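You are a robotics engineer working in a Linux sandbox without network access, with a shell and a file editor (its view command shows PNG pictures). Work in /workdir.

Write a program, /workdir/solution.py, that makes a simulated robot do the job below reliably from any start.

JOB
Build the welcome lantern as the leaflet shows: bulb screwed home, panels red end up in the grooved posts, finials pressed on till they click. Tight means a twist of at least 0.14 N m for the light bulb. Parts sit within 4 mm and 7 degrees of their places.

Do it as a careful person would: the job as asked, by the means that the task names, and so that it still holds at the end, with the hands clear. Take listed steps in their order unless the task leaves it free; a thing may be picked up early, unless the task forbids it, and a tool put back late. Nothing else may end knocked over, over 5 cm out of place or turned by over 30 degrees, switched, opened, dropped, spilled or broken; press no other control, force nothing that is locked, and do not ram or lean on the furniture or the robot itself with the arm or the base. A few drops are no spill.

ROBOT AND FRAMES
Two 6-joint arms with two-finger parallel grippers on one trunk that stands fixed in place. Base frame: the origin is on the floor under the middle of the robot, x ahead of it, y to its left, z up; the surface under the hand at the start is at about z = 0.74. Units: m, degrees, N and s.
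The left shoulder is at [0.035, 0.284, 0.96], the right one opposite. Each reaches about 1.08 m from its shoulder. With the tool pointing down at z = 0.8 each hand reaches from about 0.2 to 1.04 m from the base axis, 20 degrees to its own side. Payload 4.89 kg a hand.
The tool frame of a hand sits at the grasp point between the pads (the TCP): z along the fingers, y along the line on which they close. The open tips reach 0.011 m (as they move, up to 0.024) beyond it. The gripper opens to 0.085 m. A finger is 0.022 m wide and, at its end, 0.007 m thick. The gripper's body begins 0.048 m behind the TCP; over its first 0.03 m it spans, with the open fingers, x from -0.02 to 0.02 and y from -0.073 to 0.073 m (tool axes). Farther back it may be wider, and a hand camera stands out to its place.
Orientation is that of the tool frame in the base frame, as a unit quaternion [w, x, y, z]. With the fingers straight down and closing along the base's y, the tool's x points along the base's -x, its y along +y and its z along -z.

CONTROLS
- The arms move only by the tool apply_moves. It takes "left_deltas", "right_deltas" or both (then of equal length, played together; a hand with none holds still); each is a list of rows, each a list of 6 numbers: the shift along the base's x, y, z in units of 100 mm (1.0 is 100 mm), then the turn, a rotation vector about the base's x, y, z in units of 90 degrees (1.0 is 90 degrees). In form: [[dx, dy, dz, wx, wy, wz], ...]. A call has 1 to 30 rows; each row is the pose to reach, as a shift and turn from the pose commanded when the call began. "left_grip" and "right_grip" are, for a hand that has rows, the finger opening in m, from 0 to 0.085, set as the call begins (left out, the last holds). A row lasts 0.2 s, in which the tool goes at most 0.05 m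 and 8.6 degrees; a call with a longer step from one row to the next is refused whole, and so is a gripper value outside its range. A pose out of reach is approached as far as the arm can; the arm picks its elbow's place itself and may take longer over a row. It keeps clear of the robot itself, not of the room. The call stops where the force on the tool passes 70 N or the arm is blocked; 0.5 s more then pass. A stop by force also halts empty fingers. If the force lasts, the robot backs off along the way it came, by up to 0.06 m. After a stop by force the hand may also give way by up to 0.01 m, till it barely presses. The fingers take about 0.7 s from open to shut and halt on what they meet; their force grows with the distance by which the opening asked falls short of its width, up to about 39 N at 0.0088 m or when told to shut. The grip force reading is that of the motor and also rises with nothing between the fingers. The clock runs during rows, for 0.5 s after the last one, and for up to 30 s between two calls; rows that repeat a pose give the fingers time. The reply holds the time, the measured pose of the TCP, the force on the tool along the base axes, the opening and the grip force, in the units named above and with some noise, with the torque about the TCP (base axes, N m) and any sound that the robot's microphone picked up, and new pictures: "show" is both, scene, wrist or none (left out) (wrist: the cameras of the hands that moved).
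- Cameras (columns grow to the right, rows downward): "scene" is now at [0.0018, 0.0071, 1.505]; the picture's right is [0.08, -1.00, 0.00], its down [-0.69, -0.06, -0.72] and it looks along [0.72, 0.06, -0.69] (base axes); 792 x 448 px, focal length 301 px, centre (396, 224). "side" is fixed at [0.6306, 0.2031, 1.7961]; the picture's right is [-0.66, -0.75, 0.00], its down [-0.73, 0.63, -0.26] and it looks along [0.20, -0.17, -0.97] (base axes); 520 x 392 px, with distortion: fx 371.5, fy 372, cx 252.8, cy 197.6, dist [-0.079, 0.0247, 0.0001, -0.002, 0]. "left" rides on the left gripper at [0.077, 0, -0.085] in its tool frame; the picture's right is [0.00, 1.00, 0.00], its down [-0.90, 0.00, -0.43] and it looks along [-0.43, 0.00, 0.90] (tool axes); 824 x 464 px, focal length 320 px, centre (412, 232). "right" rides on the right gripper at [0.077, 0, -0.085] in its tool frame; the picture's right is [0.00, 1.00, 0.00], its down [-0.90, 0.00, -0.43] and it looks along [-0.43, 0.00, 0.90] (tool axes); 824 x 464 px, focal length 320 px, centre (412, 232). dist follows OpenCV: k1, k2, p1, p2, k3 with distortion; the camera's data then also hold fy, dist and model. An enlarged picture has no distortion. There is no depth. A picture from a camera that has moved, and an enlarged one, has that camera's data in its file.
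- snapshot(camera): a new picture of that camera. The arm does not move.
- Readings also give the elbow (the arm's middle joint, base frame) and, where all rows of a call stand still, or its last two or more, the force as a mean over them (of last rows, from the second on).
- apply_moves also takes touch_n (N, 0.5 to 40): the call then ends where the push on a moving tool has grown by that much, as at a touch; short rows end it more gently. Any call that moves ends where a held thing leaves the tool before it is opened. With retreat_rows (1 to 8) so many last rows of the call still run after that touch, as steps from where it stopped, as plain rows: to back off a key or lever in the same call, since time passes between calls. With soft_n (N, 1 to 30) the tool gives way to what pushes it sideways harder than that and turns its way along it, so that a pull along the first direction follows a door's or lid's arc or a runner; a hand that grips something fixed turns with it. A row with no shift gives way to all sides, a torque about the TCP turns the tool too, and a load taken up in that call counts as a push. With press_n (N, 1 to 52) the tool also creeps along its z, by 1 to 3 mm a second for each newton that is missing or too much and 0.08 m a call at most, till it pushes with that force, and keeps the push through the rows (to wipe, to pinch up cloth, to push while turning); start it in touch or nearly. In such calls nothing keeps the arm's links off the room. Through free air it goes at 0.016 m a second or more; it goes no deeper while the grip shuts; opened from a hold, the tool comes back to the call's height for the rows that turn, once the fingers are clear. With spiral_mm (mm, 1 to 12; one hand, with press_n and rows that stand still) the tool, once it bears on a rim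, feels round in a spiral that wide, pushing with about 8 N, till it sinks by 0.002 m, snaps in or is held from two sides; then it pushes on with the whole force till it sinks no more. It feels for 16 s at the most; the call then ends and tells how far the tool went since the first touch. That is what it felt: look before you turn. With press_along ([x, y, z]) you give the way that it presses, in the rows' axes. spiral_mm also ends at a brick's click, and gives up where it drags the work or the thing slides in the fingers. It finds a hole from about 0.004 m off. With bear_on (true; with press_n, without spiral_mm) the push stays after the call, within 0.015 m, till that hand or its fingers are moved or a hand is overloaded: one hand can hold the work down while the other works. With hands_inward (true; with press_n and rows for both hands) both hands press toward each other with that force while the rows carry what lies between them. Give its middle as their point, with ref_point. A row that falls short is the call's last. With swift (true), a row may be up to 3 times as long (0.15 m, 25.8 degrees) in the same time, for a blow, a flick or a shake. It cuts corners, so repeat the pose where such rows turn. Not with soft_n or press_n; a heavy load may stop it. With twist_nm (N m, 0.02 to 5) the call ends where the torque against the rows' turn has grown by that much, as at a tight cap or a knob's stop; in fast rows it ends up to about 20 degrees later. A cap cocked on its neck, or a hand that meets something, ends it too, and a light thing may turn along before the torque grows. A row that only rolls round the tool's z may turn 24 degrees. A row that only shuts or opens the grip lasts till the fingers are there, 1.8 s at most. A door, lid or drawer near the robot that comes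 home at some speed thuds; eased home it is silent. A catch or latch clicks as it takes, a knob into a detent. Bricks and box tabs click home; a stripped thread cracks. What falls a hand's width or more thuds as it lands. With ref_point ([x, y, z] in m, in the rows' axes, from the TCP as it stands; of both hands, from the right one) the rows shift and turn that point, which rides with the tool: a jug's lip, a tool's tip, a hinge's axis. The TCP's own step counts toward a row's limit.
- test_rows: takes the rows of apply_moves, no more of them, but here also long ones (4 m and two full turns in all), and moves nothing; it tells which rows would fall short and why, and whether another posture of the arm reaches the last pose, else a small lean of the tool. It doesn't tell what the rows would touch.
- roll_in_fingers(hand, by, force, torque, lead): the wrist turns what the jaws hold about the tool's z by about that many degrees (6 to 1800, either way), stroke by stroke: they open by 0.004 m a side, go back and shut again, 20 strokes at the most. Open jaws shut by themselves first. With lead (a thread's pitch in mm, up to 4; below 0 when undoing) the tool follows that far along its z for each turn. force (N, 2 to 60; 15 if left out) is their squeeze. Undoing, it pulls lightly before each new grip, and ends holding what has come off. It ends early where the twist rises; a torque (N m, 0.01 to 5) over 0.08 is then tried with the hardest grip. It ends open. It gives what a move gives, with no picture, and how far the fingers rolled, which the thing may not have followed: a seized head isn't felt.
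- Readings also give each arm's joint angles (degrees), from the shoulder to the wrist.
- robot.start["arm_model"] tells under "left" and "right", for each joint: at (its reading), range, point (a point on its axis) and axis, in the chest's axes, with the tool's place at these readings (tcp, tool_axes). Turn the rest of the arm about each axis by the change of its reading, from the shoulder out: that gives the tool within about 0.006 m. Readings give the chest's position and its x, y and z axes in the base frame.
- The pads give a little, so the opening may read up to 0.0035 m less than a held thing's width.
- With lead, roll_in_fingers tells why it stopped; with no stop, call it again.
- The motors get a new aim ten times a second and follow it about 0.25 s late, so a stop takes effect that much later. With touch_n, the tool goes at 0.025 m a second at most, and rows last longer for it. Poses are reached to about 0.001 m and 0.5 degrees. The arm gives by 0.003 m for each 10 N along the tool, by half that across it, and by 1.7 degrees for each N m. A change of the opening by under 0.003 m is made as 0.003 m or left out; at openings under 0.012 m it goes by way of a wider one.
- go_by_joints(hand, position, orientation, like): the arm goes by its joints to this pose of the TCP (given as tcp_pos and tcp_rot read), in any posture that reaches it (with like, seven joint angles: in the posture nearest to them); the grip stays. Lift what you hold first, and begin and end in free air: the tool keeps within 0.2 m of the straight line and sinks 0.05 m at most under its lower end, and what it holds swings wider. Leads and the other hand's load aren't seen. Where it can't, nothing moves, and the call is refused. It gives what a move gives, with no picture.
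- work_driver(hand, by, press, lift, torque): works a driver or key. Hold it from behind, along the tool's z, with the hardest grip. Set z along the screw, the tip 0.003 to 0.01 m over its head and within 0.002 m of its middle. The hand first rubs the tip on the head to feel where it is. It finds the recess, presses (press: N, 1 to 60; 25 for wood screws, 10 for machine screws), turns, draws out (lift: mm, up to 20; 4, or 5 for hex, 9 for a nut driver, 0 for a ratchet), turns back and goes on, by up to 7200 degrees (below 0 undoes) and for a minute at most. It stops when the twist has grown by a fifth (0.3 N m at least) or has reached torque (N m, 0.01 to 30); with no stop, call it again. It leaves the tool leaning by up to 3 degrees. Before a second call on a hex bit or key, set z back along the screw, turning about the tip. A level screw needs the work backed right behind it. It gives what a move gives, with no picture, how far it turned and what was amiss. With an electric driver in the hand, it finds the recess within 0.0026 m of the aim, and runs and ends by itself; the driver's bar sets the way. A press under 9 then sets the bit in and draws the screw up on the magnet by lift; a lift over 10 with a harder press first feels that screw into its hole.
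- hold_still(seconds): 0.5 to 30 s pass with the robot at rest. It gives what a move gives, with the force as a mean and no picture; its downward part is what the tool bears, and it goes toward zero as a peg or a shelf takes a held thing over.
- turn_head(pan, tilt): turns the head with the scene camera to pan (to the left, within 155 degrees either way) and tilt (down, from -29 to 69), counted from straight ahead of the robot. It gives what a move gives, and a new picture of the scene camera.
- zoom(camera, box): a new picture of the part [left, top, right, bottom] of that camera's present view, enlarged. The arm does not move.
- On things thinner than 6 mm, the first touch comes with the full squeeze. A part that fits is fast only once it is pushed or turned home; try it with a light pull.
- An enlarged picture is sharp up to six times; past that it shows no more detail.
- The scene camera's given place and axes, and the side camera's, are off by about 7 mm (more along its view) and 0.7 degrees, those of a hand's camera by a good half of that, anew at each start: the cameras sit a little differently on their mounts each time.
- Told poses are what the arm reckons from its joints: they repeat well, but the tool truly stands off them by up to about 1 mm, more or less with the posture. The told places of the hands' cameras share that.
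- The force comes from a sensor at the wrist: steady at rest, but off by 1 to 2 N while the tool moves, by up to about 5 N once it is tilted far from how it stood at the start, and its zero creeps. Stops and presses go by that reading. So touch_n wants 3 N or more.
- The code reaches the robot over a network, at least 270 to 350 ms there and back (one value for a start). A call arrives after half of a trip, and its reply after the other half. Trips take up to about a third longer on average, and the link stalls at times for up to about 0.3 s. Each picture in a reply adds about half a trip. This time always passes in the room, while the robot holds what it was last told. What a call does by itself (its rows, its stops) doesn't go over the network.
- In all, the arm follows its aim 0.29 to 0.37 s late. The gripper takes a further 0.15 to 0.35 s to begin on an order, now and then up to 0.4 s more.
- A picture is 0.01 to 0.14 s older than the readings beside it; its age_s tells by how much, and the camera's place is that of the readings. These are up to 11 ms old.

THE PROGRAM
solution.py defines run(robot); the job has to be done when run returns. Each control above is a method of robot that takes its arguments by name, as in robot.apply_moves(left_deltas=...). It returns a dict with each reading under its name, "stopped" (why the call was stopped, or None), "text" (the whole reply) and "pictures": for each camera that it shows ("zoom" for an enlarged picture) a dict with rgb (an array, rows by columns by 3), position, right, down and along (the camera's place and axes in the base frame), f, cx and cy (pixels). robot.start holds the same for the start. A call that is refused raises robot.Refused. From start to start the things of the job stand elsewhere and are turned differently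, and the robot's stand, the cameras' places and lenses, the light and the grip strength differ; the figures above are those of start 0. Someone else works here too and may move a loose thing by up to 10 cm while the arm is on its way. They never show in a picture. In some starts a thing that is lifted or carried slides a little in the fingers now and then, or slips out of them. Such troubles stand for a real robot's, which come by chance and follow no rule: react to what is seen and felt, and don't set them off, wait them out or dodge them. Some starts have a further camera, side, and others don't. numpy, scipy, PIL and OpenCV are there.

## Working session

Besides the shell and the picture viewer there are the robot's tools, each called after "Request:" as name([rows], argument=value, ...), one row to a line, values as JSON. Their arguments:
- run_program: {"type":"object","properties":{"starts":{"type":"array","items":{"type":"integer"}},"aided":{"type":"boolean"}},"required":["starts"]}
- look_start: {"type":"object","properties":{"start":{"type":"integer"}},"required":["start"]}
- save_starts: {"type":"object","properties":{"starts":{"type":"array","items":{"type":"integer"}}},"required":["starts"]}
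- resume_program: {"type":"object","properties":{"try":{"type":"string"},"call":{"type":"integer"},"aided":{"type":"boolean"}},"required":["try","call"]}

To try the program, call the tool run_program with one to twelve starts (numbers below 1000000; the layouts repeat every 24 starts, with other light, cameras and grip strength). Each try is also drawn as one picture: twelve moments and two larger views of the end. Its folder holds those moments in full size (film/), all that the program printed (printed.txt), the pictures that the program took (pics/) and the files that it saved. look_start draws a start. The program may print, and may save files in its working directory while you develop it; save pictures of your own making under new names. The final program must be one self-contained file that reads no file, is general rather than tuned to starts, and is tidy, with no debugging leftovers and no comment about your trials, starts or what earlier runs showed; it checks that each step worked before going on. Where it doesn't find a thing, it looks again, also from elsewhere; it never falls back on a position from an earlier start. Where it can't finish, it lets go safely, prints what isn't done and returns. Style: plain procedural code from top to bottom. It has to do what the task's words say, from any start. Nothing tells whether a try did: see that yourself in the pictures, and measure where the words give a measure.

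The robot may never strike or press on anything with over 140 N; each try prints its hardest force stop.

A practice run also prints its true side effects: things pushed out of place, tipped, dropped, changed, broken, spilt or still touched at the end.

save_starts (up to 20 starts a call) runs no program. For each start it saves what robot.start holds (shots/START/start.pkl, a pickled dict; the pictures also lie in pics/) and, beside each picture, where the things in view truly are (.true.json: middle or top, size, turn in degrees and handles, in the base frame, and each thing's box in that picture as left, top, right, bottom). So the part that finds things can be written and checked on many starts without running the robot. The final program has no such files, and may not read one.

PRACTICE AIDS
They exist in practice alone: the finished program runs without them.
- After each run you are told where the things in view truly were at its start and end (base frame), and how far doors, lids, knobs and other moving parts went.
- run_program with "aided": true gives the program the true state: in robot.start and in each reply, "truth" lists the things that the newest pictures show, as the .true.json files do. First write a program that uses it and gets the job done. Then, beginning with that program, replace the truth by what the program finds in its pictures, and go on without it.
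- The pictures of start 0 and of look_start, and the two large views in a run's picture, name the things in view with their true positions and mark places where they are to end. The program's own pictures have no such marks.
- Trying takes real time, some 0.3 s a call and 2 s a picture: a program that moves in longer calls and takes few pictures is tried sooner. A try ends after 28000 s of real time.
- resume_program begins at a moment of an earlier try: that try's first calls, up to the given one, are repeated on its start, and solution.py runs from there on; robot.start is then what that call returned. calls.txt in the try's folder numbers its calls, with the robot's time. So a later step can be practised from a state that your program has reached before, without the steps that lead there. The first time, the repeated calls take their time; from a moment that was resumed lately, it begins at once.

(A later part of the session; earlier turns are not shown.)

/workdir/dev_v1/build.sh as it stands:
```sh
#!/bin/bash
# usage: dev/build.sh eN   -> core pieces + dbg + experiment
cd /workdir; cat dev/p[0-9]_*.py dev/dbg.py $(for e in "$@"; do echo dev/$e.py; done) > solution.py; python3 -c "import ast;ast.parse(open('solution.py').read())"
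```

```bash
cd /workdir; ls; ls dev; wc -l dev/p*.py
```

```text
dev
dev_v1
pics
runs
shots
solution.py
start0
tools.py
build.sh
dbg.py
e1.py
e10.py
e11.py
e12.py
e13.py
e14.py
e15.py
e2.py
e3.py
e4.py
e5.py
e6.py
e7.py
e8.py
e9.py
ecommon.py
ed.py
fit0.py
k0l.npy
k0r.npy
layouts.pkl
lib0.py
lost.py
m1.py
m2.py
m3.py
m4.py
m5.py
mklay.py
off.py
p1_core.py
p2_vision.py
p3_looking.py
p4_finding.py
p5_handling.py
p6_fallen.py
p7_job.py
par.sh
sim.py
t1.py
t10.py
t11.py
t12.py
t13.py
t14.py
t15.py
t16.py
t17.py
t18.py
t19.py
t2.py
t20.py
t21.py
t22.py
t23.py
t3.py
t4.py
t5.py
t6.py
t7.py
t8.py
t9.py
   451 dev/p1_core.py
   335 dev/p2_vision.py
   270 dev/p3_looking.py
   323 dev/p4_finding.py
   346 dev/p5_handling.py
   152 dev/p6_fallen.py
   213 dev/p7_job.py
  2090 total
```

```bash
cd /workdir; cat dev/build.sh; cat dev/p1.py
```

```text
#!/bin/bash
# usage: dev/build.sh [eN ...]  -> pieces + dbg + experiments;  dev/build.sh final -> pieces without the lines marked #D
cd /workdir
if [ "$1" = final ]; then cat dev/p[0-9]_*.py | grep -v '#D$' > solution.py
else cat dev/p[0-9]_*.py dev/dbg.py $(for e in "$@"; do echo dev/$e.py; done) > solution.py; fi
python3 -c "import ast;ast.parse(open('solution.py').read())"cat: dev/p1.py: No such file or directory
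```

```bash
cd /workdir; cat dev/p1_core.py
```

```text
"""Builds the welcome lantern: ring, bulb, posts, panels, top frame, finials.

Poses are 4 x 4 matrices in the base frame; lengths are in metres, angles in degrees.
"""
import collections
import contextlib
import functools
import itertools

import cv2
import numpy as np
from scipy.optimize import least_squares
from scipy.spatial.distance import cdist
from scipy.spatial.transform import Rotation

TABLE = 0.74
X, Y, Z = np.eye(3)
SIDE = {"left": 1, "right": -1}
OTHER = {"left": "right", "right": "left"}

# Arm: upper arm, forearm, sideways offset of the wrist, wrist link, wrist to TCP.
UPPER_ARM, FOREARM, WRIST_OFFSET, WRIST_LINK, TOOL = 0.425, 0.392, 0.134, 0.1, 0.242
ARM_SPAN = 0.808

# What is known at the moment: the robot, its newest readings, the things and what the hands hold.
now = {}
things = {}
mounted = {}
held = {}
# What went before: (name, pose) where a part was not found, tool poses at which a grip failed, steps tried and done.
doubted = []
bad_grips = []
tries = collections.Counter()
done = set()


class Trouble(Exception):
    """A step did not work out."""


class InTheWay(Trouble):
    """The robot held an arm back from the other one."""


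# ---------------------------------------------------------------- poses

def unit(v):
    return v / (np.linalg.norm(v, axis=-1, keepdims=True) + 1e-12)


def shift(x=0.0, y=0.0, z=0.0):
    T = np.eye(4)
    T[:3, 3] = x, y, z
    return T


def turn(axis, degrees=1.0):
    T = np.eye(4)
    T[:3, :3] = Rotation.from_rotvec(np.asarray(axis, float) * degrees, degrees=True).as_matrix()
    return T


def at(point, T):
    """The orientation of T, put at this point."""
    T = T.copy()
    T[..., :3, 3] = point
    return T


def apply(T, points):
    return np.asarray(points, float) @ T[:3, :3].T + T[:3, 3]


def placed(poses, points):
    return points @ poses[:, :3, :3].transpose(0, 2, 1) + poses[:, None, :3, 3]


def difference(A, B):
    """Shift and rotation vector (degrees) that lead from pose A to pose B."""
    return B[:3, 3] - A[:3, 3], Rotation.from_matrix(B[:3, :3] @ A[:3, :3].T).as_rotvec(degrees=True)


def apart(A, B):
    return tuple(np.linalg.norm(v) for v in difference(A, B))


def heading(v):
    return np.degrees(np.arctan2(v[1], v[0]))


def lean(T):
    """Angle between the z axis of T and the upright."""
    return np.degrees(np.arccos(np.clip(T[..., 2, 2], -1, 1)))


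def wrap(angle, period=360):
    return (angle + period / 2) % period - period / 2


def rise(values, low, high):
    return np.clip((values - low) / (high - low), 0, 1)


DOWN = turn(Y, 180)
inv = np.linalg.inv


def pointing(yaw=0.0, tilt=0.0):
    """Fingers down, then leaning by tilt toward the heading yaw; with tilt > 0 the camera is on the low side."""
    return turn(Z, yaw) @ turn(Y, -tilt) @ DOWN


# ---------------------------------------------------------------- arm model

def shoulder(hand):
    return np.array([0.06, 0.42 * SIDE[hand], 0.96])


def posture(hand, T):
    """Arm postures for tool poses: pan, reach and height of the forearm's end, dip, swing and roll of the wrist."""
    T = np.reshape(T, (-1, 4, 4))
    if not len(T):
        return np.zeros((0, 6))
    wrist = T[:, :3, 3] - TOOL * T[:, :3, 2] - shoulder(hand)
    radius = np.maximum(np.hypot(wrist[:, 0], wrist[:, 1]), WRIST_OFFSET)
    pan = np.arctan2(wrist[:, 1], wrist[:, 0]) + SIDE[hand] * np.arcsin(WRIST_OFFSET / radius)
    M = Rotation.from_euler("z", -pan[:, None]).as_matrix() @ T[:, :3, :3] @ DOWN[:3, :3]
    dip = np.arctan2(M[:, 0, 2], M[:, 2, 2])
    swing = np.arcsin(np.clip(-M[:, 1, 2], -1, 1))
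    roll = np.arctan2(M[:, 1, 0], M[:, 1, 1])
    reach = np.sqrt(radius ** 2 - WRIST_OFFSET ** 2) - WRIST_LINK * np.cos(dip)
    return np.stack([pan, reach, wrist[:, 2] + WRIST_LINK * np.sin(dip), dip, swing, roll], 1)


def wrist_bend(Q):
    """The angle of the wrist's first joint, which ends at 273 degrees."""
    stretch = np.clip(np.hypot(Q[:, 1], Q[:, 2]), 0.1, ARM_SPAN)
    at_end = np.arccos((stretch ** 2 + FOREARM ** 2 - UPPER_ARM ** 2) / (2 * stretch * FOREARM))
    return 90 + np.degrees(at_end - np.arctan2(Q[:, 2], Q[:, 1]) - Q[:, 3])


def within_reach(Q, span=ARM_SPAN):
    stretch = np.hypot(Q[:, 1], Q[:, 2])
    dip, swing, roll = np.degrees(Q[:, 3:]).T
    return ((stretch < span) & (Q[:, 1] > 0.2) & (dip > -100) & (dip < 70) & (abs(swing) < 66) & (abs(roll) < 168)
            & (wrist_bend(Q) < 268))


def arm_links(hand, Q):
    """Tool poses for postures, and points along the forearm and the wrist."""
    pan, reach, height, dip = Q[:, 0:1], Q[:, 1:2], Q[:, 2:3], Q[:, 3:4]
    out = np.cos(pan) * X + np.sin(pan) * Y
    inward = SIDE[hand] * (np.sin(pan) * X - np.cos(pan) * Y)
    stretch = np.minimum(np.hypot(reach, height), UPPER_ARM + FOREARM)
    raised = np.arctan2(height, reach) + np.arccos(
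        np.clip((stretch ** 2 + UPPER_ARM ** 2 - FOREARM ** 2) / (2 * stretch * UPPER_ARM), -1, 1))
    elbow = shoulder(hand) + UPPER_ARM * (np.cos(raised) * out + np.sin(raised) * Z)
    end = shoulder(hand) + reach * out + height * Z
    bend = end + WRIST_OFFSET * inward
    wrist = bend + WRIST_LINK * (np.cos(dip) * out - np.sin(dip) * Z)
    T = np.tile(np.eye(4), (len(Q), 1, 1))
    T[:, :3, :3] = (Rotation.from_euler("z", pan) * Rotation.from_euler("YXZ", Q[:, 3:])).as_matrix() @ DOWN[:3, :3]
    T[:, :3, 3] = wrist + TOOL * T[:, :3, 2]
    points = [elbow + (end - elbow) * k for k in (0.2, 0.4, 0.6, 0.8, 1)]
    return T, np.stack(points + [(end + bend) / 2, bend, 1.2 * bend - 0.2 * wrist, wrist], 1)


def fingertip(width):
    """How far the fingers reach beyond the TCP at this opening."""
    return np.sqrt(0.0575 ** 2 - (width / 2 - 0.0055) ** 2) - 0.033


@functools.cache
def gripper_balls(width):
    """The gripper and its camera as balls (x, y, z, radius) in the tool frame."""
    tip, y = fingertip(width), width / 2
    half = [(0.0075, y + 0.0035, tip - d, 0.0035) for d in (0.006, 0.013, 0.02, 0.027, 0.034)]
    half += [(0.003, y + 0.0035, tip - 0.0035, 0.0035), (0.01, y + 0.001, tip - 0.001, 0.0014),
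             (0.01, y + 0.006, tip - 0.001, 0.0014), (0.002, y + 0.007, tip - 0.018, 0.006),
             (0.002, y + 0.008, tip - 0.03, 0.007), (0.007, y + 0.008, tip - 0.044, 0.012),
             (0.006, y + 0.023, tip - 0.051, 0.009), (0.004, y / 2 + 0.037, -0.055, 0.014),
             (0.002, y / 4 + 0.043, -0.075, 0.018), (0, 0.015, -0.068, 0.02)]
    balls = [(a * x, b * y, z, r) for x, y, z, r in half for a in (-1, 1) for b in (-1, 1)]
    balls += [(0, 0, z, 0.042) for z in (-0.108, -0.14, -0.17, -0.2)] + [(0, 0, -0.26, 0.05)]
    return np.array(balls + [(0.081, 0, -0.095, 0.027), (0.058, 0, -0.12, 0.02)])


# ---------------------------------------------------------------- the things' bulk

# Boxes (middle, half size) in each kind's own frame. Origins: base and frame, middle of the top face;
# ring and finial, middle of the underside; bulb, middle of the globe; post and panel, middle of the top
# of the body; racks and leaflet, on the table. The z axis is the one that points up in the lantern.
BULK = {
    "base": [((0, 0, -0.015), (0.075, 0.075, 0.015)), ((0, 0, 0.013), (0.0145, 0.0145, 0.013))],
    "ring": [((0, 0, 0.007), (0.024, 0.024, 0.007))],
    "bulb": [((0, 0, 0), (0.019, 0.019, 0.02)), ((0, 0, -0.035), (0.01, 0.01, 0.015))],
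    "post": [((0, 0, -0.065), (0.01, 0.01, 0.065)), ((0, 0, -0.137), (0.007, 0.007, 0.008)),
             ((0, 0, 0.009), (0.0036, 0.0036, 0.009))],
    "panel": [((0, 0, -0.064), (0.049, 0.002, 0.064))],
    "frame": [((0, 0, -0.004), (0.075, 0.075, 0.004))],
    "finial": [((0, 0, 0.012), (0.0085, 0.0085, 0.012))],
    "post rack": [((0, 0, 0.011), (0.035, 0.125, 0.011))],
    "panel rack": [((0, 0, 0.01), (0.06, 0.1, 0.01))],
    "spacer": [((0, 0, 0.006), (0.07, 0.07, 0.006))],
    "leaflet": [((0.1, 0, 0.15), (0.1, 0.21, 0.15))],
}


# How thick things are where the fingers take them.
WIDTH = {"base": 0.029, "ring": 0.052, "bulb": 0.041, "screw": 0.014, "post": 0.02, "panel": 0.004, "frame": 0.033,
         "finial": 0.0185}


def kind_of(name):
    return name.rstrip("0123456789 ")


def small_loose_parts():
    return [name for name in things if kind_of(name) in ("ring", "bulb", "finial") and name not in mounted]


def bulk_balls(name, T):
    """Points on a thing's boxes as small balls, placed by T."""
    points = []
    for middle, half in BULK[kind_of(name)]:
        steps = [np.linspace(-h, h, int(h / 0.012) + 2) for h in half]
        points += [np.add(middle, p) for p in itertools.product(*steps)]
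    return np.c_[apply(T, points), np.zeros(len(points))]


def distance_to(points, name, T):
    """Distance of points from a thing at T; below zero inside it."""
    local = T[:3, :3].T @ points.reshape(-1, 3).T - (T[:3, 3] @ T[:3, :3])[:, None]
    beyond = [abs(local - np.reshape(centre, (3, 1))) - np.reshape(half, (3, 1)) for centre, half in BULK[kind_of(name)]]
    gaps = [np.sqrt((np.maximum(b, 0) ** 2).sum(0)) + np.minimum(b.max(0), 0) for b in beyond]
    return np.min(gaps, 0).reshape(points.shape[:-1])


def distance_to_things(points, ignore=()):
    """Distance of each point from the nearest thing that is not ignored."""
    gap = np.full(points.shape[:-1], 1.0)
    for name, T in things.items():
        if name not in ignore:
            gap = np.minimum(gap, distance_to(points, name, T))
    return gap


def inland(points):
    """How far points are behind the table's front edge."""
    return apply(inv(now["table"]), points)[..., 0]


def distance_to_table(points):
    return np.maximum(points[..., 2] - TABLE, -inland(points))


def parked(hand):
    return at((0.42, 0.58 * SIDE[hand], 1.1), pointing())


def arm_balls(hand, T, width=0.085):
    """The whole arm as balls in the base frame, with its tool at T."""
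    balls, links = gripper_balls(width), arm_links(hand, posture(hand, T))[1][0]
    return np.vstack([np.c_[apply(T, balls[:, :3]), balls[:, 3]], np.c_[links, np.full(len(links), 0.06)]])


def clearance(hand, Q, width, ignore=(), load=None, grazing=False, other=None):
    """For each posture, the room left round the arm, the gripper and the load (balls in the tool frame).

    With grazing, fingers and load may come close to the table. The other arm counts where it is now, or with
    its tool at the pose given.
    """
    if not len(Q):
        return np.zeros(0)
    T, links = arm_links(hand, Q)
    balls = gripper_balls(width) if load is None else np.vstack([gripper_balls(width), load])
    centres = np.concatenate([placed(T, balls[:, :3]), links], 1)
    radii = np.r_[balls[:, 3], np.full(links.shape[1], 0.07)]
    stout = radii > 0.011
    room = np.minimum(distance_to_things(centres, ignore) - radii,
                      (distance_to_table(centres) - radii) * np.where(grazing & ~stout, 6, 1)).min(1)
    arm = arm_balls(OTHER[hand], tool(OTHER[hand]) if other is None else other)
    arm = arm[arm[:, 3] > 0.011]
    gaps = (cdist(centres[:, stout].reshape(-1, 3), arm[:, :3]) - arm[:, 3]).min(1).reshape(len(Q), -1) - radii[stout]
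    return np.minimum(room, gaps.min(1) - 0.05)


# ---------------------------------------------------------------- moving

def call(control, **arguments):
    """Uses one of the robot's controls and keeps its readings."""
    try:
        reply = getattr(now["robot"], control)(**arguments)
    except now["robot"].Refused as refusal:
        raise Trouble(f"{control} was refused: {refusal}") from refusal
    now.update(reply)
    now["clicked"] = now.get("clicked") or any(word in reply["text"] for word in ("heard: snap", "heard: click"))
    if 'heard' in reply['text'] or reply['stopped'] and 'as much as was asked' not in reply['stopped']: log('      >', control, now['t'], reply['stopped'], [l for l in reply['text'].split('\n') if 'heard' in l]) #D
    if 'out of reach' in reply['text']: log(fmt(tool('left') @ DOWN), fmt(tool('right') @ DOWN), '      >', [l[:200] for l in reply['text'].split('\n') if 'out of reach' in l]) #D
    return reply


def tool(hand):
    w, x, y, z = now[hand + "_tcp_rot"]
    T = shift(*now[hand + "_tcp_pos"])
    T[:3, :3] = Rotation.from_quat([x, y, z, w]).as_matrix()
    return T


def opening(hand):
    return float(now[hand + "_width"])


def force(hand):
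    return np.array(now[hand + "_force"], float)


def play(hand, poses, grip=None, **options):
    """Runs through these poses, one a row. Returns why the robot stopped early, or None."""
    for first in range(0, len(poses), 30):
        start = tool(hand)
        steps = [difference(start, T) for T in poses[first:first + 30]]
        arguments = {hand + "_deltas": [[float(v) for v in np.r_[d * 10, w / 90]] for d, w in steps]}
        if grip is not None and first == 0:
            arguments[hand + "_grip"] = float(grip)
        stopped = call("apply_moves", **arguments, **options)["stopped"]
        if hand in held and ("left the tool" in (stopped or "") or opening(hand) < now["held width"] / 2):
            log('SLIP', held[hand][0], 'at', fmt(tool(hand) @ held[hand][1]), 'after', round(now['t'] - now['t grip'], 1), 's') #D
            raise Trouble(f"the {kind_of(held.pop(hand)[0])} slipped out of the fingers")
        if "would meet the other arm" in now["text"]:
            raise InTheWay("the arms are in each other's way")
        if stopped:
            return stopped
    return None


def between(A, B, step):
    """Poses from A to B, at most step and 6 degrees apart."""
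    d, w = difference(A, B)
    n = int(max(np.linalg.norm(d) / step, np.linalg.norm(w) / 6)) + 1
    return [at(A[:3, 3] + d * k / n, turn(w, k / n) @ A) for k in range(1, n + 1)]


def straight(hand, goal, step=0.02, rest=1, grip=None, **options):
    """A straight move with rows of at most that length, then some rows of rest."""
    return play(hand, between(tool(hand), goal, step) + [goal] * rest, grip, **options)


def settle(hand, goal):
    """Takes up what the arm still lacks of a pose in free air."""
    for _ in range(3):
        distance, angle = apart(tool(hand), goal)
        if distance < 0.0003 and angle < 0.15:
            return
        straight(hand, goal)


def set_grip(hand, width):
    play(hand, [tool(hand)] * 4, width)


def hazard(points):
    """How bad it would be to lose a load at these points: high up, near the table's edge or over the lantern's opening."""
    inward = abs(apply(inv(things["base"]), points)[..., :2]).max(-1) if "base" in things else 1
    return 10 * (points[..., 2] - TABLE) + 30 * rise(-inland(points), -0.14, 0) ** 2 + 6 * rise(-inward, -0.065, -0.045)


def through(*corners):
    """Postures in small steps from one of these to the next."""
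    return np.vstack([np.linspace(p, q, int(np.max(abs(q - p) * [70, 100, 100, 25, 25, 15])) + 2)
                      for p, q in zip(corners, corners[1:])])


def ways_out(hand, q, width, load):
    """Short ways from a posture into the open: straight on, or after a step aside, raised, and then to some side."""
    def via(q, up, pan=0.0, back=0.0):
        height = min(q[2] + up, 0.6)
        return np.r_[q[0] + pan, min(max(q[1] - back, 0.25), np.sqrt(ARM_SPAN ** 2 - height ** 2)), height, q[3:]]

    near = np.array([via(q, 0.01, pan, back) for pan in (0, -0.04, 0.04) for back in (0, -0.03, 0.03)])
    aside = near[clearance(hand, near, width, load=load, grazing=True).argmax()]
    sides = [(0, 0), (0, 0.12)] if load is None else list(itertools.product((0, -0.12, 0.12), (0, -0.08, 0.08)))
    return [through(q, p, via(p, up), via(p, up, *side))
            for p in (q, aside) for up in (0, 0.02, 0.05, 0.09, 0.15, 0.23, 0.32) for side in sides]


def route(hand, goal, width):
    """Postures along a short free way to the goal; with a load, along the one with the least hazard."""
    first, last = posture(hand, tool(hand))[0], posture(hand, goal)[0]
    load = bulk_balls(*held[hand]) if hand in held else None
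    ends = clearance(hand, np.array([first, last]), width, load=load)
    centre = np.zeros((1, 3)) if load is None else load[:, :3].mean(0, keepdims=True)

    def cost(path):
        weights = 1 if load is None else 1 + hazard(path[..., 1:, :])
        return (np.linalg.norm(np.diff(path, axis=-2), axis=-1) * weights).sum(-1)

    def shortfall(Q):
        path = arm_links(hand, Q)[0][:, :3, 3]
        wanted = np.minimum(ends[0] + 0.3 * np.linalg.norm(path - tool(hand)[:3, 3], axis=1),
                            ends[1] + 0.3 * np.linalg.norm(path - goal[:3, 3], axis=1))
        room = clearance(hand, Q, width, load=load)
        if wrist_bend(Q).max() > 271 or room.min() < min(0.008, ends.min() - 0.001):
            return np.inf
        return max((np.minimum(wanted - 0.003, 0.03) - room).max(), 0)

    legs = [ways_out(hand, q, width, load) for q in (first, last)]
    leaving, arriving = [[placed(arm_links(hand, Q)[0], centre)[:, 0] for Q in ways] for ways in legs]
    crossings = np.linspace(np.array([path[-1] for path in leaving])[:, None], [path[-1] for path in arriving], 9, axis=2)
    costs = cost(crossings) + np.add.outer([1.2 * cost(path) for path in leaving], [1.2 * cost(path) for path in arriving])
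    if load is not None:
        lower_half = min(np.ptp(apply(T, load[:, :3])[:, 2]) for T in (tool(hand), goal)) / 2
        costs += 2 * (distance_to_things(crossings[:, :, 1:-1] - lower_half * Z) < 0.03).any(2)
    leg_shortfall = functools.cache(lambda end, k: shortfall(legs[end][k]))
    best, checks = (np.inf, None), 0
    for i, j in zip(*np.unravel_index(np.argsort(costs, axis=None, kind="stable"), costs.shape)):
        if leg_shortfall(0, i) < best[0] and leg_shortfall(1, j) < best[0]:
            crossing, checks = through(legs[0][i][-1], legs[1][j][-1]), checks + 1
            worst = max(shortfall(crossing[::2]), leg_shortfall(0, i), leg_shortfall(1, j))
            if worst < best[0]:
                best = (worst, np.vstack([legs[0][i], crossing, legs[1][j][::-1]]))
        if best[0] == 0 or checks > 1500:
            break
    if best[1] is None:
        raise Trouble("no free way for the " + hand + " hand")
    return best[1]


def travel(hand, goal, grip=None, step=0.036):
    """Takes the hand through free air to a pose."""
    if not within_reach(posture(hand, goal), ARM_SPAN + 0.005)[0]:
        raise Trouble("a pose is out of reach")
    poses = np.concatenate([[tool(hand)], arm_links(hand, route(hand, goal, max(opening(hand), grip or 0)))[0]])
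    pieces = [difference(A, B) for A, B in zip(poses, poses[1:])]
    clock = np.cumsum([0] + [max(np.linalg.norm(d) / step, np.linalg.norm(w) / 7.5, 1e-6) for d, w in pieces])
    ease = [0.3, 0.9] if clock[-1] > 2 else []
    times = np.linspace(sum(ease[1:]), clock[-1] - sum(ease[1:]), int(clock[-1] - 2 * sum(ease[1:])) + 2)[1:]
    rows = []
    for t in ease + list(times) + [clock[-1] - e for e in ease[:1]]:
        k = min(np.searchsorted(clock, t, side="right"), len(pieces)) - 1
        part = (t - clock[k]) / (clock[k + 1] - clock[k])
        rows.append(at(poses[k][:3, 3] + pieces[k][0] * part, turn(pieces[k][1], part) @ poses[k]))
    stopped = play(hand, rows + [goal] * 2, grip)
    distance, angle = apart(tool(hand), goal)
    if stopped or distance > 0.008 or angle > 3:
        raise Trouble(f"the {hand} hand did not arrive: {stopped}")


def park(hand):
    if apart(tool(hand), parked(hand))[0] > 0.02:
        travel(hand, parked(hand))
```

```bash
cd /workdir; cat dev/p2_vision.py
```

```text
# ---------------------------------------------------------------- the parts' shapes

def circle(radius, z, x=0.0, y=0.0, n=24):
    angles = np.arange(n) * 2 * np.pi / n
    return np.c_[x + radius * np.cos(angles), y + radius * np.sin(angles), np.full(n, z)]


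def oblong(a, b, z, x=0.0, y=0.0):
    return np.array([(x + a, y + b, z), (x - a, y + b, z), (x - a, y - b, z), (x + a, y - b, z)])


def grooved(z):
    corners = [(-10, -10), (10, -10), (10, -3), (5, -3), (5, 3), (10, 3),
               (10, 10), (3, 10), (3, 5), (-3, 5), (-3, 10), (-10, 10)]
    return np.array([(x, y, z) for x, y in corners])


def lathe(profile):
    return [circle(radius, z) for z, radius in profile]


def shape(solids, rims=()):
    """Faces and edges of solids (stacks of outlines, bottom first) and of flat rims, all given in mm.

    An edge is its two ends and the normals of the two faces that meet in it.
    """
    faces, normals, edges = [], [], []
    for outlines in solids:
        V = np.array([outlines[0] * Z] + list(outlines) + [outlines[-1] * Z]) / 1000
        W = np.roll(V, -1, 1)
        N = unit(np.cross(W[1:] - V[:-1], V[1:] - W[:-1]))
        N[0], N[-1] = -Z, Z
        faces.append(np.stack([V[:-1], W[:-1], W[1:], V[1:]], 2).reshape(-1, 4, 3))
        normals.append(N.reshape(-1, 3))
        edges.append(np.stack([V[1:-1], W[1:-1], N[:-1], N[1:]], 2).reshape(-1, 4, 3))
        edges.append(np.stack([V[1:-2], V[2:-1], np.roll(N, 1, 1)[1:-1], N[1:-1]], 2).reshape(-1, 4, 3))
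    for outline, normal in rims:
        n = np.tile(normal, (len(outline), 1))
        edges.append(np.stack([outline / 1000, np.roll(outline, -1, 0) / 1000, n, 0 * n], 1))
    return {"faces": np.vstack(faces), "normals": np.vstack(normals), "edges": np.vstack(edges)}


CORNERS = [(55, 55), (-55, 55), (-55, -55), (55, -55)]
GLOBE = [(20.5 * np.sin(a), 20.5 * np.cos(a)) for a in np.radians(np.arange(-30, 90, 14))]
SHAPES = {
    "base": shape([[oblong(75, 75, -30), oblong(75, 75, 0)], lathe([(0, 14.5), (26, 14.5)])],
                  [(oblong(7.25, 7.25, 0, x, y), Z) for x, y in CORNERS]),
    "ring": shape([lathe([(0, 26), (14, 26)])], [(circle(15.5, 14), Z)]),
    "bulb": shape([lathe([(-49.5, 4), (-47, 6.7), (-33.5, 6.9)]),
                   lathe([(-33.5, 10.3), (-25.5, 11.7), (-11.2, 18)] + GLOBE)]),
    "post": shape([[oblong(7, 7, -144), oblong(7, 7, -130)], [grooved(-130), grooved(0)],
                   lathe([(0, 3.6), (16, 3.6), (17.5, 2.4)])]),
    "panel": shape([[oblong(49, 2, -128), oblong(49, 2, 0)]],
                   [(oblong(41.7, half, 2 * side, 0, z)[:, [0, 2, 1]], side * Y)
                    for z, half in ((-26.1, 18.8), (-84.2, 36.8)) for side in (-1, 1)]),
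    "pin": shape([lathe([(-8, 3.6), (8, 3.6), (9.5, 2.4)])]),
    "frame": shape([[oblong(75, 75, -8), oblong(75, 75, 0)]],
                   [(oblong(42, 42, 0), Z)] + [(circle(4.7, 0, x, y, 8), Z) for x, y in CORNERS]),
    "finial": shape([lathe([(0, 8.4), (11, 8.4), (14.2, 9.35), (20, 8.45), (25.1, 1.9)])]),
    "post rack": shape([[oblong(35, 125, 0), oblong(35, 125, 22)]]),
    "panel rack": shape([[oblong(60, 100, 0), oblong(60, 100, 20)]]),
    "spacer": shape([[oblong(70, 70, 0), oblong(70, 70, 1)]]),
    "leaflet": shape([[oblong(0.5, 210, 2), oblong(0.5, 210, 302)]]),
}
BARE_BASE = SHAPES["base"]


def place_base(B):
    """Notes where the base stands. Its shape takes in what is mounted: all faces, and edges of posts and frame."""
    things["base"] = now["base was"] = B
    things.update({name: B @ T for name, (_, T) in mounted.items()})
    parts = [(kind_of(name), SHAPES[kind_of(name)], T) for name, (_, T) in mounted.items()]
    edges = [np.concatenate([apply(T, part["edges"][:, :2]), part["edges"][:, 2:] @ T[:3, :3].T], 1)
             for kind, part, T in parts if kind in ("post", "frame")]
    SHAPES["base"] = {"faces": np.vstack([BARE_BASE["faces"]] + [apply(T, part["faces"]) for _, part, T in parts]),
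                      "normals": np.vstack([BARE_BASE["normals"]] + [part["normals"] @ T[:3, :3].T for _, part, T in parts]),
                      "edges": np.vstack([BARE_BASE["edges"]] + edges)}


# ---------------------------------------------------------------- pictures

HAND_CAMERA = at((0.077, 0, -0.085), turn(Y, -25.47) @ turn(Z, 90))
mount_error = {hand: np.eye(4) for hand in SIDE}


def scenery():
    """The things that may hide others. Mounted parts count as one with the base."""
    loose = {name: T for name, T in things.items() if name not in mounted}
    return dict(loose, **{name: tool(hand) @ grip for hand, (name, grip) in held.items()})


def camera_at(hand, T, width=0.085):
    """The hand's camera with the tool at T, and all that may get in its way."""
    own = gripper_balls(width)[:-7]
    other = arm_balls(OTHER[hand], tool(OTHER[hand]), opening(OTHER[hand]))
    return {"hand": hand, "tool": T, "told": T @ HAND_CAMERA, "pose": T @ HAND_CAMERA @ mount_error[hand],
            "f": 320.4, "centre": np.array([412.0, 232.0]), "size": np.array([824, 464]),
            "robot": np.vstack([np.c_[apply(T, own[:, :3]), own[:, 3]], other]), "around": scenery()}


def view_of(hand, picture):
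    told = shift(*picture["position"])
    told[:3, :3] = Rotation.from_matrix(np.array([picture["right"], picture["down"], picture["along"]]).T).as_matrix()
    rgb = np.asarray(picture["rgb"], np.float32)
    return dict(camera_at(hand, tool(hand), opening(hand)), told=told, pose=told @ mount_error[hand], f=picture["f"],
                centre=np.array([picture["cx"], picture["cy"]], float), size=np.array(rgb.shape[1::-1]),
                rgb=rgb, tone=np.sqrt(cv2.GaussianBlur(rgb, (0, 0), 0.8)))


def project(view, points):
    local = (points - view["pose"][:3, 3]) @ view["pose"][:3, :3]
    return view["centre"] + view["f"] * local[..., :2] / np.maximum(local[..., 2:], 0.01)


def onto_level(view, pixels, z):
    """Where the rays through these pixels meet the level z."""
    pixels = np.asarray(pixels, float)
    rays = np.concatenate([(pixels - view["centre"]) / view["f"], np.ones(pixels.shape[:-1] + (1,))], -1)
    rays = rays @ view["pose"][:3, :3].T
    return view["pose"][:3, 3] + rays * (z - view["pose"][2, 3]) / np.minimum(rays[..., 2:], -0.05)


def take_picture(hand, points=None, margin=0.012):
    """A picture of the hand's camera: whole, or enlarged to these points and a margin round them."""
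    if points is None:
        return view_of(hand, call("snapshot", camera=hand)["pictures"][hand])
    camera = camera_at(hand, tool(hand))
    size, margin = camera["size"], max(margin, 0.052 - np.ptp(points, axis=0).max() / 2)
    pixels = project(camera, np.vstack([points + margin * d for d in np.vstack([np.eye(3), -np.eye(3)])]))
    low, high = np.clip(pixels.min(0), 0, size), np.clip(pixels.max(0), 0, size)
    half = size / 2 * np.clip(((high - low) / size).max(), 1 / 5, 0.98)
    middle = np.clip((low + high) / 2, half, size - half)
    box = [float(v) for v in np.r_[middle - half, middle + half]]
    return view_of(hand, call("zoom", camera=hand, box=box)["pictures"]["zoom"])


def sample(image, pixels, border=cv2.BORDER_REPLICATE):
    pixels = (np.clip(pixels, -100, 2000) - 0.5).astype(np.float32)
    return cv2.remap(image, pixels, None, cv2.INTER_LINEAR, borderMode=border)


def behind_robot(view, points):
    eye = view["pose"][:3, 3]
    centres = view["robot"][:, :3] - eye
    along = unit(points - eye) @ centres.T
    near = (centres ** 2).sum(1) - along ** 2 < (view["robot"][:, 3] + 0.0008) ** 2
    return (near & (along > 0) & (along < np.linalg.norm(points - eye, axis=1)[:, None])).any(1)


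def behind_part(view, points, name, T):
    model = SHAPES[kind_of(name)]
    faces, normals = apply(T, model["faces"]), model["normals"] @ T[:3, :3].T
    front = ((view["pose"][:3, 3] - faces[:, 0]) * normals).sum(1) > 0
    faces, normals = faces[front], normals[front]
    corners = project(view, faces)
    sides = np.roll(corners, -1, 1) - corners
    offsets = project(view, points)[:, None, None] - corners
    inside = (sides[..., 0] * offsets[..., 1] - sides[..., 1] * offsets[..., 0] <= 0).all(2)
    return (inside & (points @ normals.T - (faces[:, 0] * normals).sum(1) < -0.0008)).any(1)


def hidden(view, points, name=None, T=None):
    """Which points lie behind the table top, the gripper, the known things, or the named part at T."""
    behind = behind_robot(view, points) | (points[:, 2] < TABLE - 0.004)
    eye = view["pose"][:3, 3]
    rays = unit(points - eye)
    for other, U in dict(view["around"], **({name: T} if name else {})).items():
        if kind_of(other) in SHAPES:
            vertices = SHAPES[kind_of(other)]["edges"][:, 0]
            centre = (vertices.max(0) + vertices.min(0)) / 2
            near = np.linalg.norm(np.cross(apply(U, centre) - eye, rays), axis=1)
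            near = ~behind & (near < np.linalg.norm(vertices - centre, axis=1).max())
            if near.any():
                behind[near] = behind_part(view, points[near], other, U)
    return behind


def outline(view, name, T, count=2400, most=240):
    """Points on the part's visible edges and the edges' directions, in the part's own frame.

    So many points are spread over all of the outline; of those in the picture, no more than most are looked at.
    """
    a, b, n1, n2 = SHAPES[kind_of(name)]["edges"].transpose(1, 0, 2)
    eye = apply(inv(T), view["pose"][:3, 3]) - (a + b) / 2
    front1, front2 = (eye * n1).sum(1) > 0, (eye * n2).sum(1) > 0
    crease = ((n1 * n2).sum(1) < 0.3) & (kind_of(name) not in ("finial", "bulb"))
    shown = (front1 != front2) | (crease & front1)
    a, b = a[shown], b[shown]
    ends = np.cumsum(np.linalg.norm(project(view, apply(T, a)) - project(view, apply(T, b)), axis=1) ** 0.8 + 1e-6)
    marks = (np.arange(count) + 0.5) / count * ends[-1]
    k = np.searchsorted(ends, marks)
    part = (ends[k] - marks) / np.diff(ends, prepend=0)[k]
    points = a[k] + (b - a)[k] * (0.04 + 0.92 * part[:, None])
    pixels = project(view, apply(T, points))
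    seen = np.flatnonzero(((pixels > 3) & (pixels < view["size"] - 3)).all(1))
    seen = seen[::len(seen) // (most * (3 if name == "base" and mounted else 1) + 1) + 1]
    seen = seen[~hidden(view, apply(T, points[seen]), name, T)]
    return points[seen], unit(b - a)[k[seen]]


def across(view, T, points, directions):
    """Pixels of outline points and the picture's directions across the outline there."""
    pixels = project(view, apply(T, points))
    along = unit(project(view, apply(T, points + 1e-4 * directions)) - pixels)
    return pixels, along[:, ::-1] * [-1, 1]


# ---------------------------------------------------------------- fitting shapes to pictures

def contrast_gain(name):
    """The factor that makes a clear edge of this part rise by about 1 a pixel."""
    return {"bulb": 8, "finial": 4}.get(kind_of(name), 3)


def nearest_edges(image, pixels, normals, radius):
    """The strongest edge across the outline near each pixel, and its strength."""
    steps = np.arange(-radius - 1, radius + 2)
    line = pixels[:, None] + normals[:, None] * steps[:, None]
    along = (normals[:, ::-1] * [-1, 1])[:, None]
    profile = sum(sample(image, line + along * k) for k in (-3, -1.5, 0, 1.5, 3)) / 5
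    slope = np.linalg.norm(np.gradient(profile, axis=1), axis=2)
    peaks = (slope[:, 1:-1] >= slope[:, :-2]) & (slope[:, 1:-1] >= slope[:, 2:])
    k = np.argmax(peaks * (np.sqrt(slope) * np.exp(-0.5 * (steps / radius) ** 2))[:, 1:-1], 1) + 1
    rows = np.arange(len(k))
    before, peak, after = slope[rows, k - 1], slope[rows, k], slope[rows, k + 1]
    offset = steps[k] + np.clip(0.5 * (before - after) / np.minimum(before - 2 * peak + after, -1e-6), -1, 1)
    return pixels + normals * offset[:, None], peak * peaks.any(1)


def nudge(values):
    return at(values[:3], turn(values[3:6]))


def adjust(names, views, posed, spread, radii):
    """Finds the values that lay the outlines of the named parts on the edges in the pictures.

    posed(values) gives poses by name, and the views, for these values; spread tells how far each may stray.
    Returns the values and, for each part, the share of its outline that lies on an edge.
    """
    spread = np.array(spread, float)
    free = np.diag(spread)[spread > 0]
    x, shares = np.zeros(len(free)), dict.fromkeys(names, 0.0)
    for radius in radii:
        poses, cameras = posed(x @ free)
        found = []
        for (k, camera), name in itertools.product(enumerate(cameras), names):
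            points, directions = outline(dict(camera, around=dict(camera["around"], **poses)), name, poses[name])
            if len(points) > 10:
                pixels, normals = across(camera, poses[name], points, directions)
                edges, strength = nearest_edges(views[k]["tone"], pixels, normals, radius)
                found.append((k, name, points, normals, edges, strength * contrast_gain(name)))
        if not found:
            return x @ free, dict.fromkeys(names, 0.0)
        clear = np.clip(np.concatenate([f[5] for f in found]) * 2.5 - 0.5, 0, 1)

        def misses(x):
            poses, cameras = posed(x @ free)
            return np.concatenate([((project(cameras[k], apply(poses[name], points)) - edges) * normals).sum(1)
                                   for k, name, points, normals, edges, _ in found])

        for _ in range(3):
            e = misses(x)
            J = np.stack([(misses(x + d) - e) / 1e-4 for d in 1e-4 * np.eye(len(x))], 1)
            weights = clear / (1 + (e / max(0.6, radius / 4)) ** 2) ** 1.5
            x = x - np.linalg.solve(J.T @ (J * weights[:, None]) + 4 * np.eye(len(x)), J.T @ (weights * e) + 4 * x)
        on_edge, owners = clear * np.exp(-0.5 * (misses(x) / 1.3) ** 2), np.concatenate([[f[1]] * len(f[2]) for f in found])
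        shares = {name: on_edge[owners == name].sum() / ((owners == name).sum() + 5) for name in names}
    return x @ free, shares


def refine(name, T, views, axes, spread, radii=(7, 4, 3, 3)):
    """Fits a part's pose, which may shift along and turn about the given axes by about spread.

    The arm stands a little off in each posture, so all views but the last may shift too.
    """
    F = at(T[:3, 3], axes)
    rest = inv(F) @ T

    def posed(values):
        offsets = np.r_[values[6:], 0, 0, 0].reshape(-1, 3)
        return {name: F @ nudge(values) @ rest}, [dict(view, pose=shift(*d) @ view["pose"]) for view, d in zip(views, offsets)]

    values, shares = adjust([name], views, posed, list(spread) + [0.0004] * 3 * (len(views) - 1), radii)
    return posed(values)[0][name], shares[name]


def edge_maps(view, name):
    """For eight directions, at a third of the picture's size, how clearly an edge runs across them."""
    key = ("edge maps", contrast_gain(name))
    if key not in view:
        image = cv2.GaussianBlur(view["tone"] * contrast_gain(name), (0, 0), 1.0)
        gy, gx = np.gradient(image, axis=(0, 1))
        xx, xy, yy = [cv2.GaussianBlur(p.sum(2), (0, 0), 1.8)[1::3, 1::3] for p in (gx * gx, gx * gy, gy * gy)]
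        angles = 2 * np.pi * np.arange(8)[:, None, None] / 8
        aligned = ((xx - yy) * np.cos(angles) + 2 * xy * np.sin(angles)) / (xx + yy + 0.03)
        view[key] = (np.maximum(aligned, 0) ** 2 * np.tanh(2.5 * np.sqrt(xx + yy))).astype(np.float32)
    return view[key]


def slide_to_match(name, T, views, plane, span):
    """Slides the part's outline over the pictures, by up to span along two directions; returns the best pose."""
    sights = []
    for view in views:
        points, directions = outline(view, name, T, most=130)
        if len(points) > 12:
            pixels, normals = across(view, T, points, directions)
            motion = np.stack([(project(view, apply(T, points) + 1e-3 * d) - pixels) * 1e3 for d in plane], 2)
            sights.append((edge_maps(view, name), pixels, normals, motion))
    if not sights:
        return T, 0.0
    speeds = np.max([np.linalg.norm(sight[3], axis=1).mean(0) for sight in sights], 0)
    counts = np.clip(span * speeds / 3, 1, 22).astype(int)
    shifts = np.stack(np.meshgrid(*[np.linspace(-span, span, 2 * n + 1) for n in counts])).reshape(2, -1)
    scores = []
    for maps, pixels, normals, motion in sights:
        u, v = ((pixels[..., None] + motion @ shifts) / 3).astype(int).transpose(1, 0, 2)
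        inside = (u >= 0) & (u < maps.shape[2]) & (v >= 0) & (v < maps.shape[1])
        bins = np.round(np.arctan2(normals[:, 1], normals[:, 0]) / np.pi * 8).astype(int) % 8
        scores.append(maps[bins[:, None], v * inside, u * inside] * inside)
    scores = np.vstack(scores).mean(0)
    return shift(*(shifts[:, scores.argmax()] @ plane)) @ T, scores.max()


def likely_poses(name, guesses, views, plane, span, count):
    """The first of the guessed poses as it is, and those that match the pictures best when slid."""
    matches = sorted((slide_to_match(name, T, views, np.array(plane), span) for T in guesses), key=lambda m: -m[1])
    return [guesses[0]] + [T for T, _ in matches[:count]]


def best_fit(name, guesses, views, axes, spread, plane, span, count=3):
    """Of several guessed poses, the one that fits the pictures best, refined; and how well it fits."""
    starts = likely_poses(name, guesses, views, plane, span, count)
    return max((refine(name, T, views, axes, spread) for T in starts), key=lambda fit: fit[1])
```

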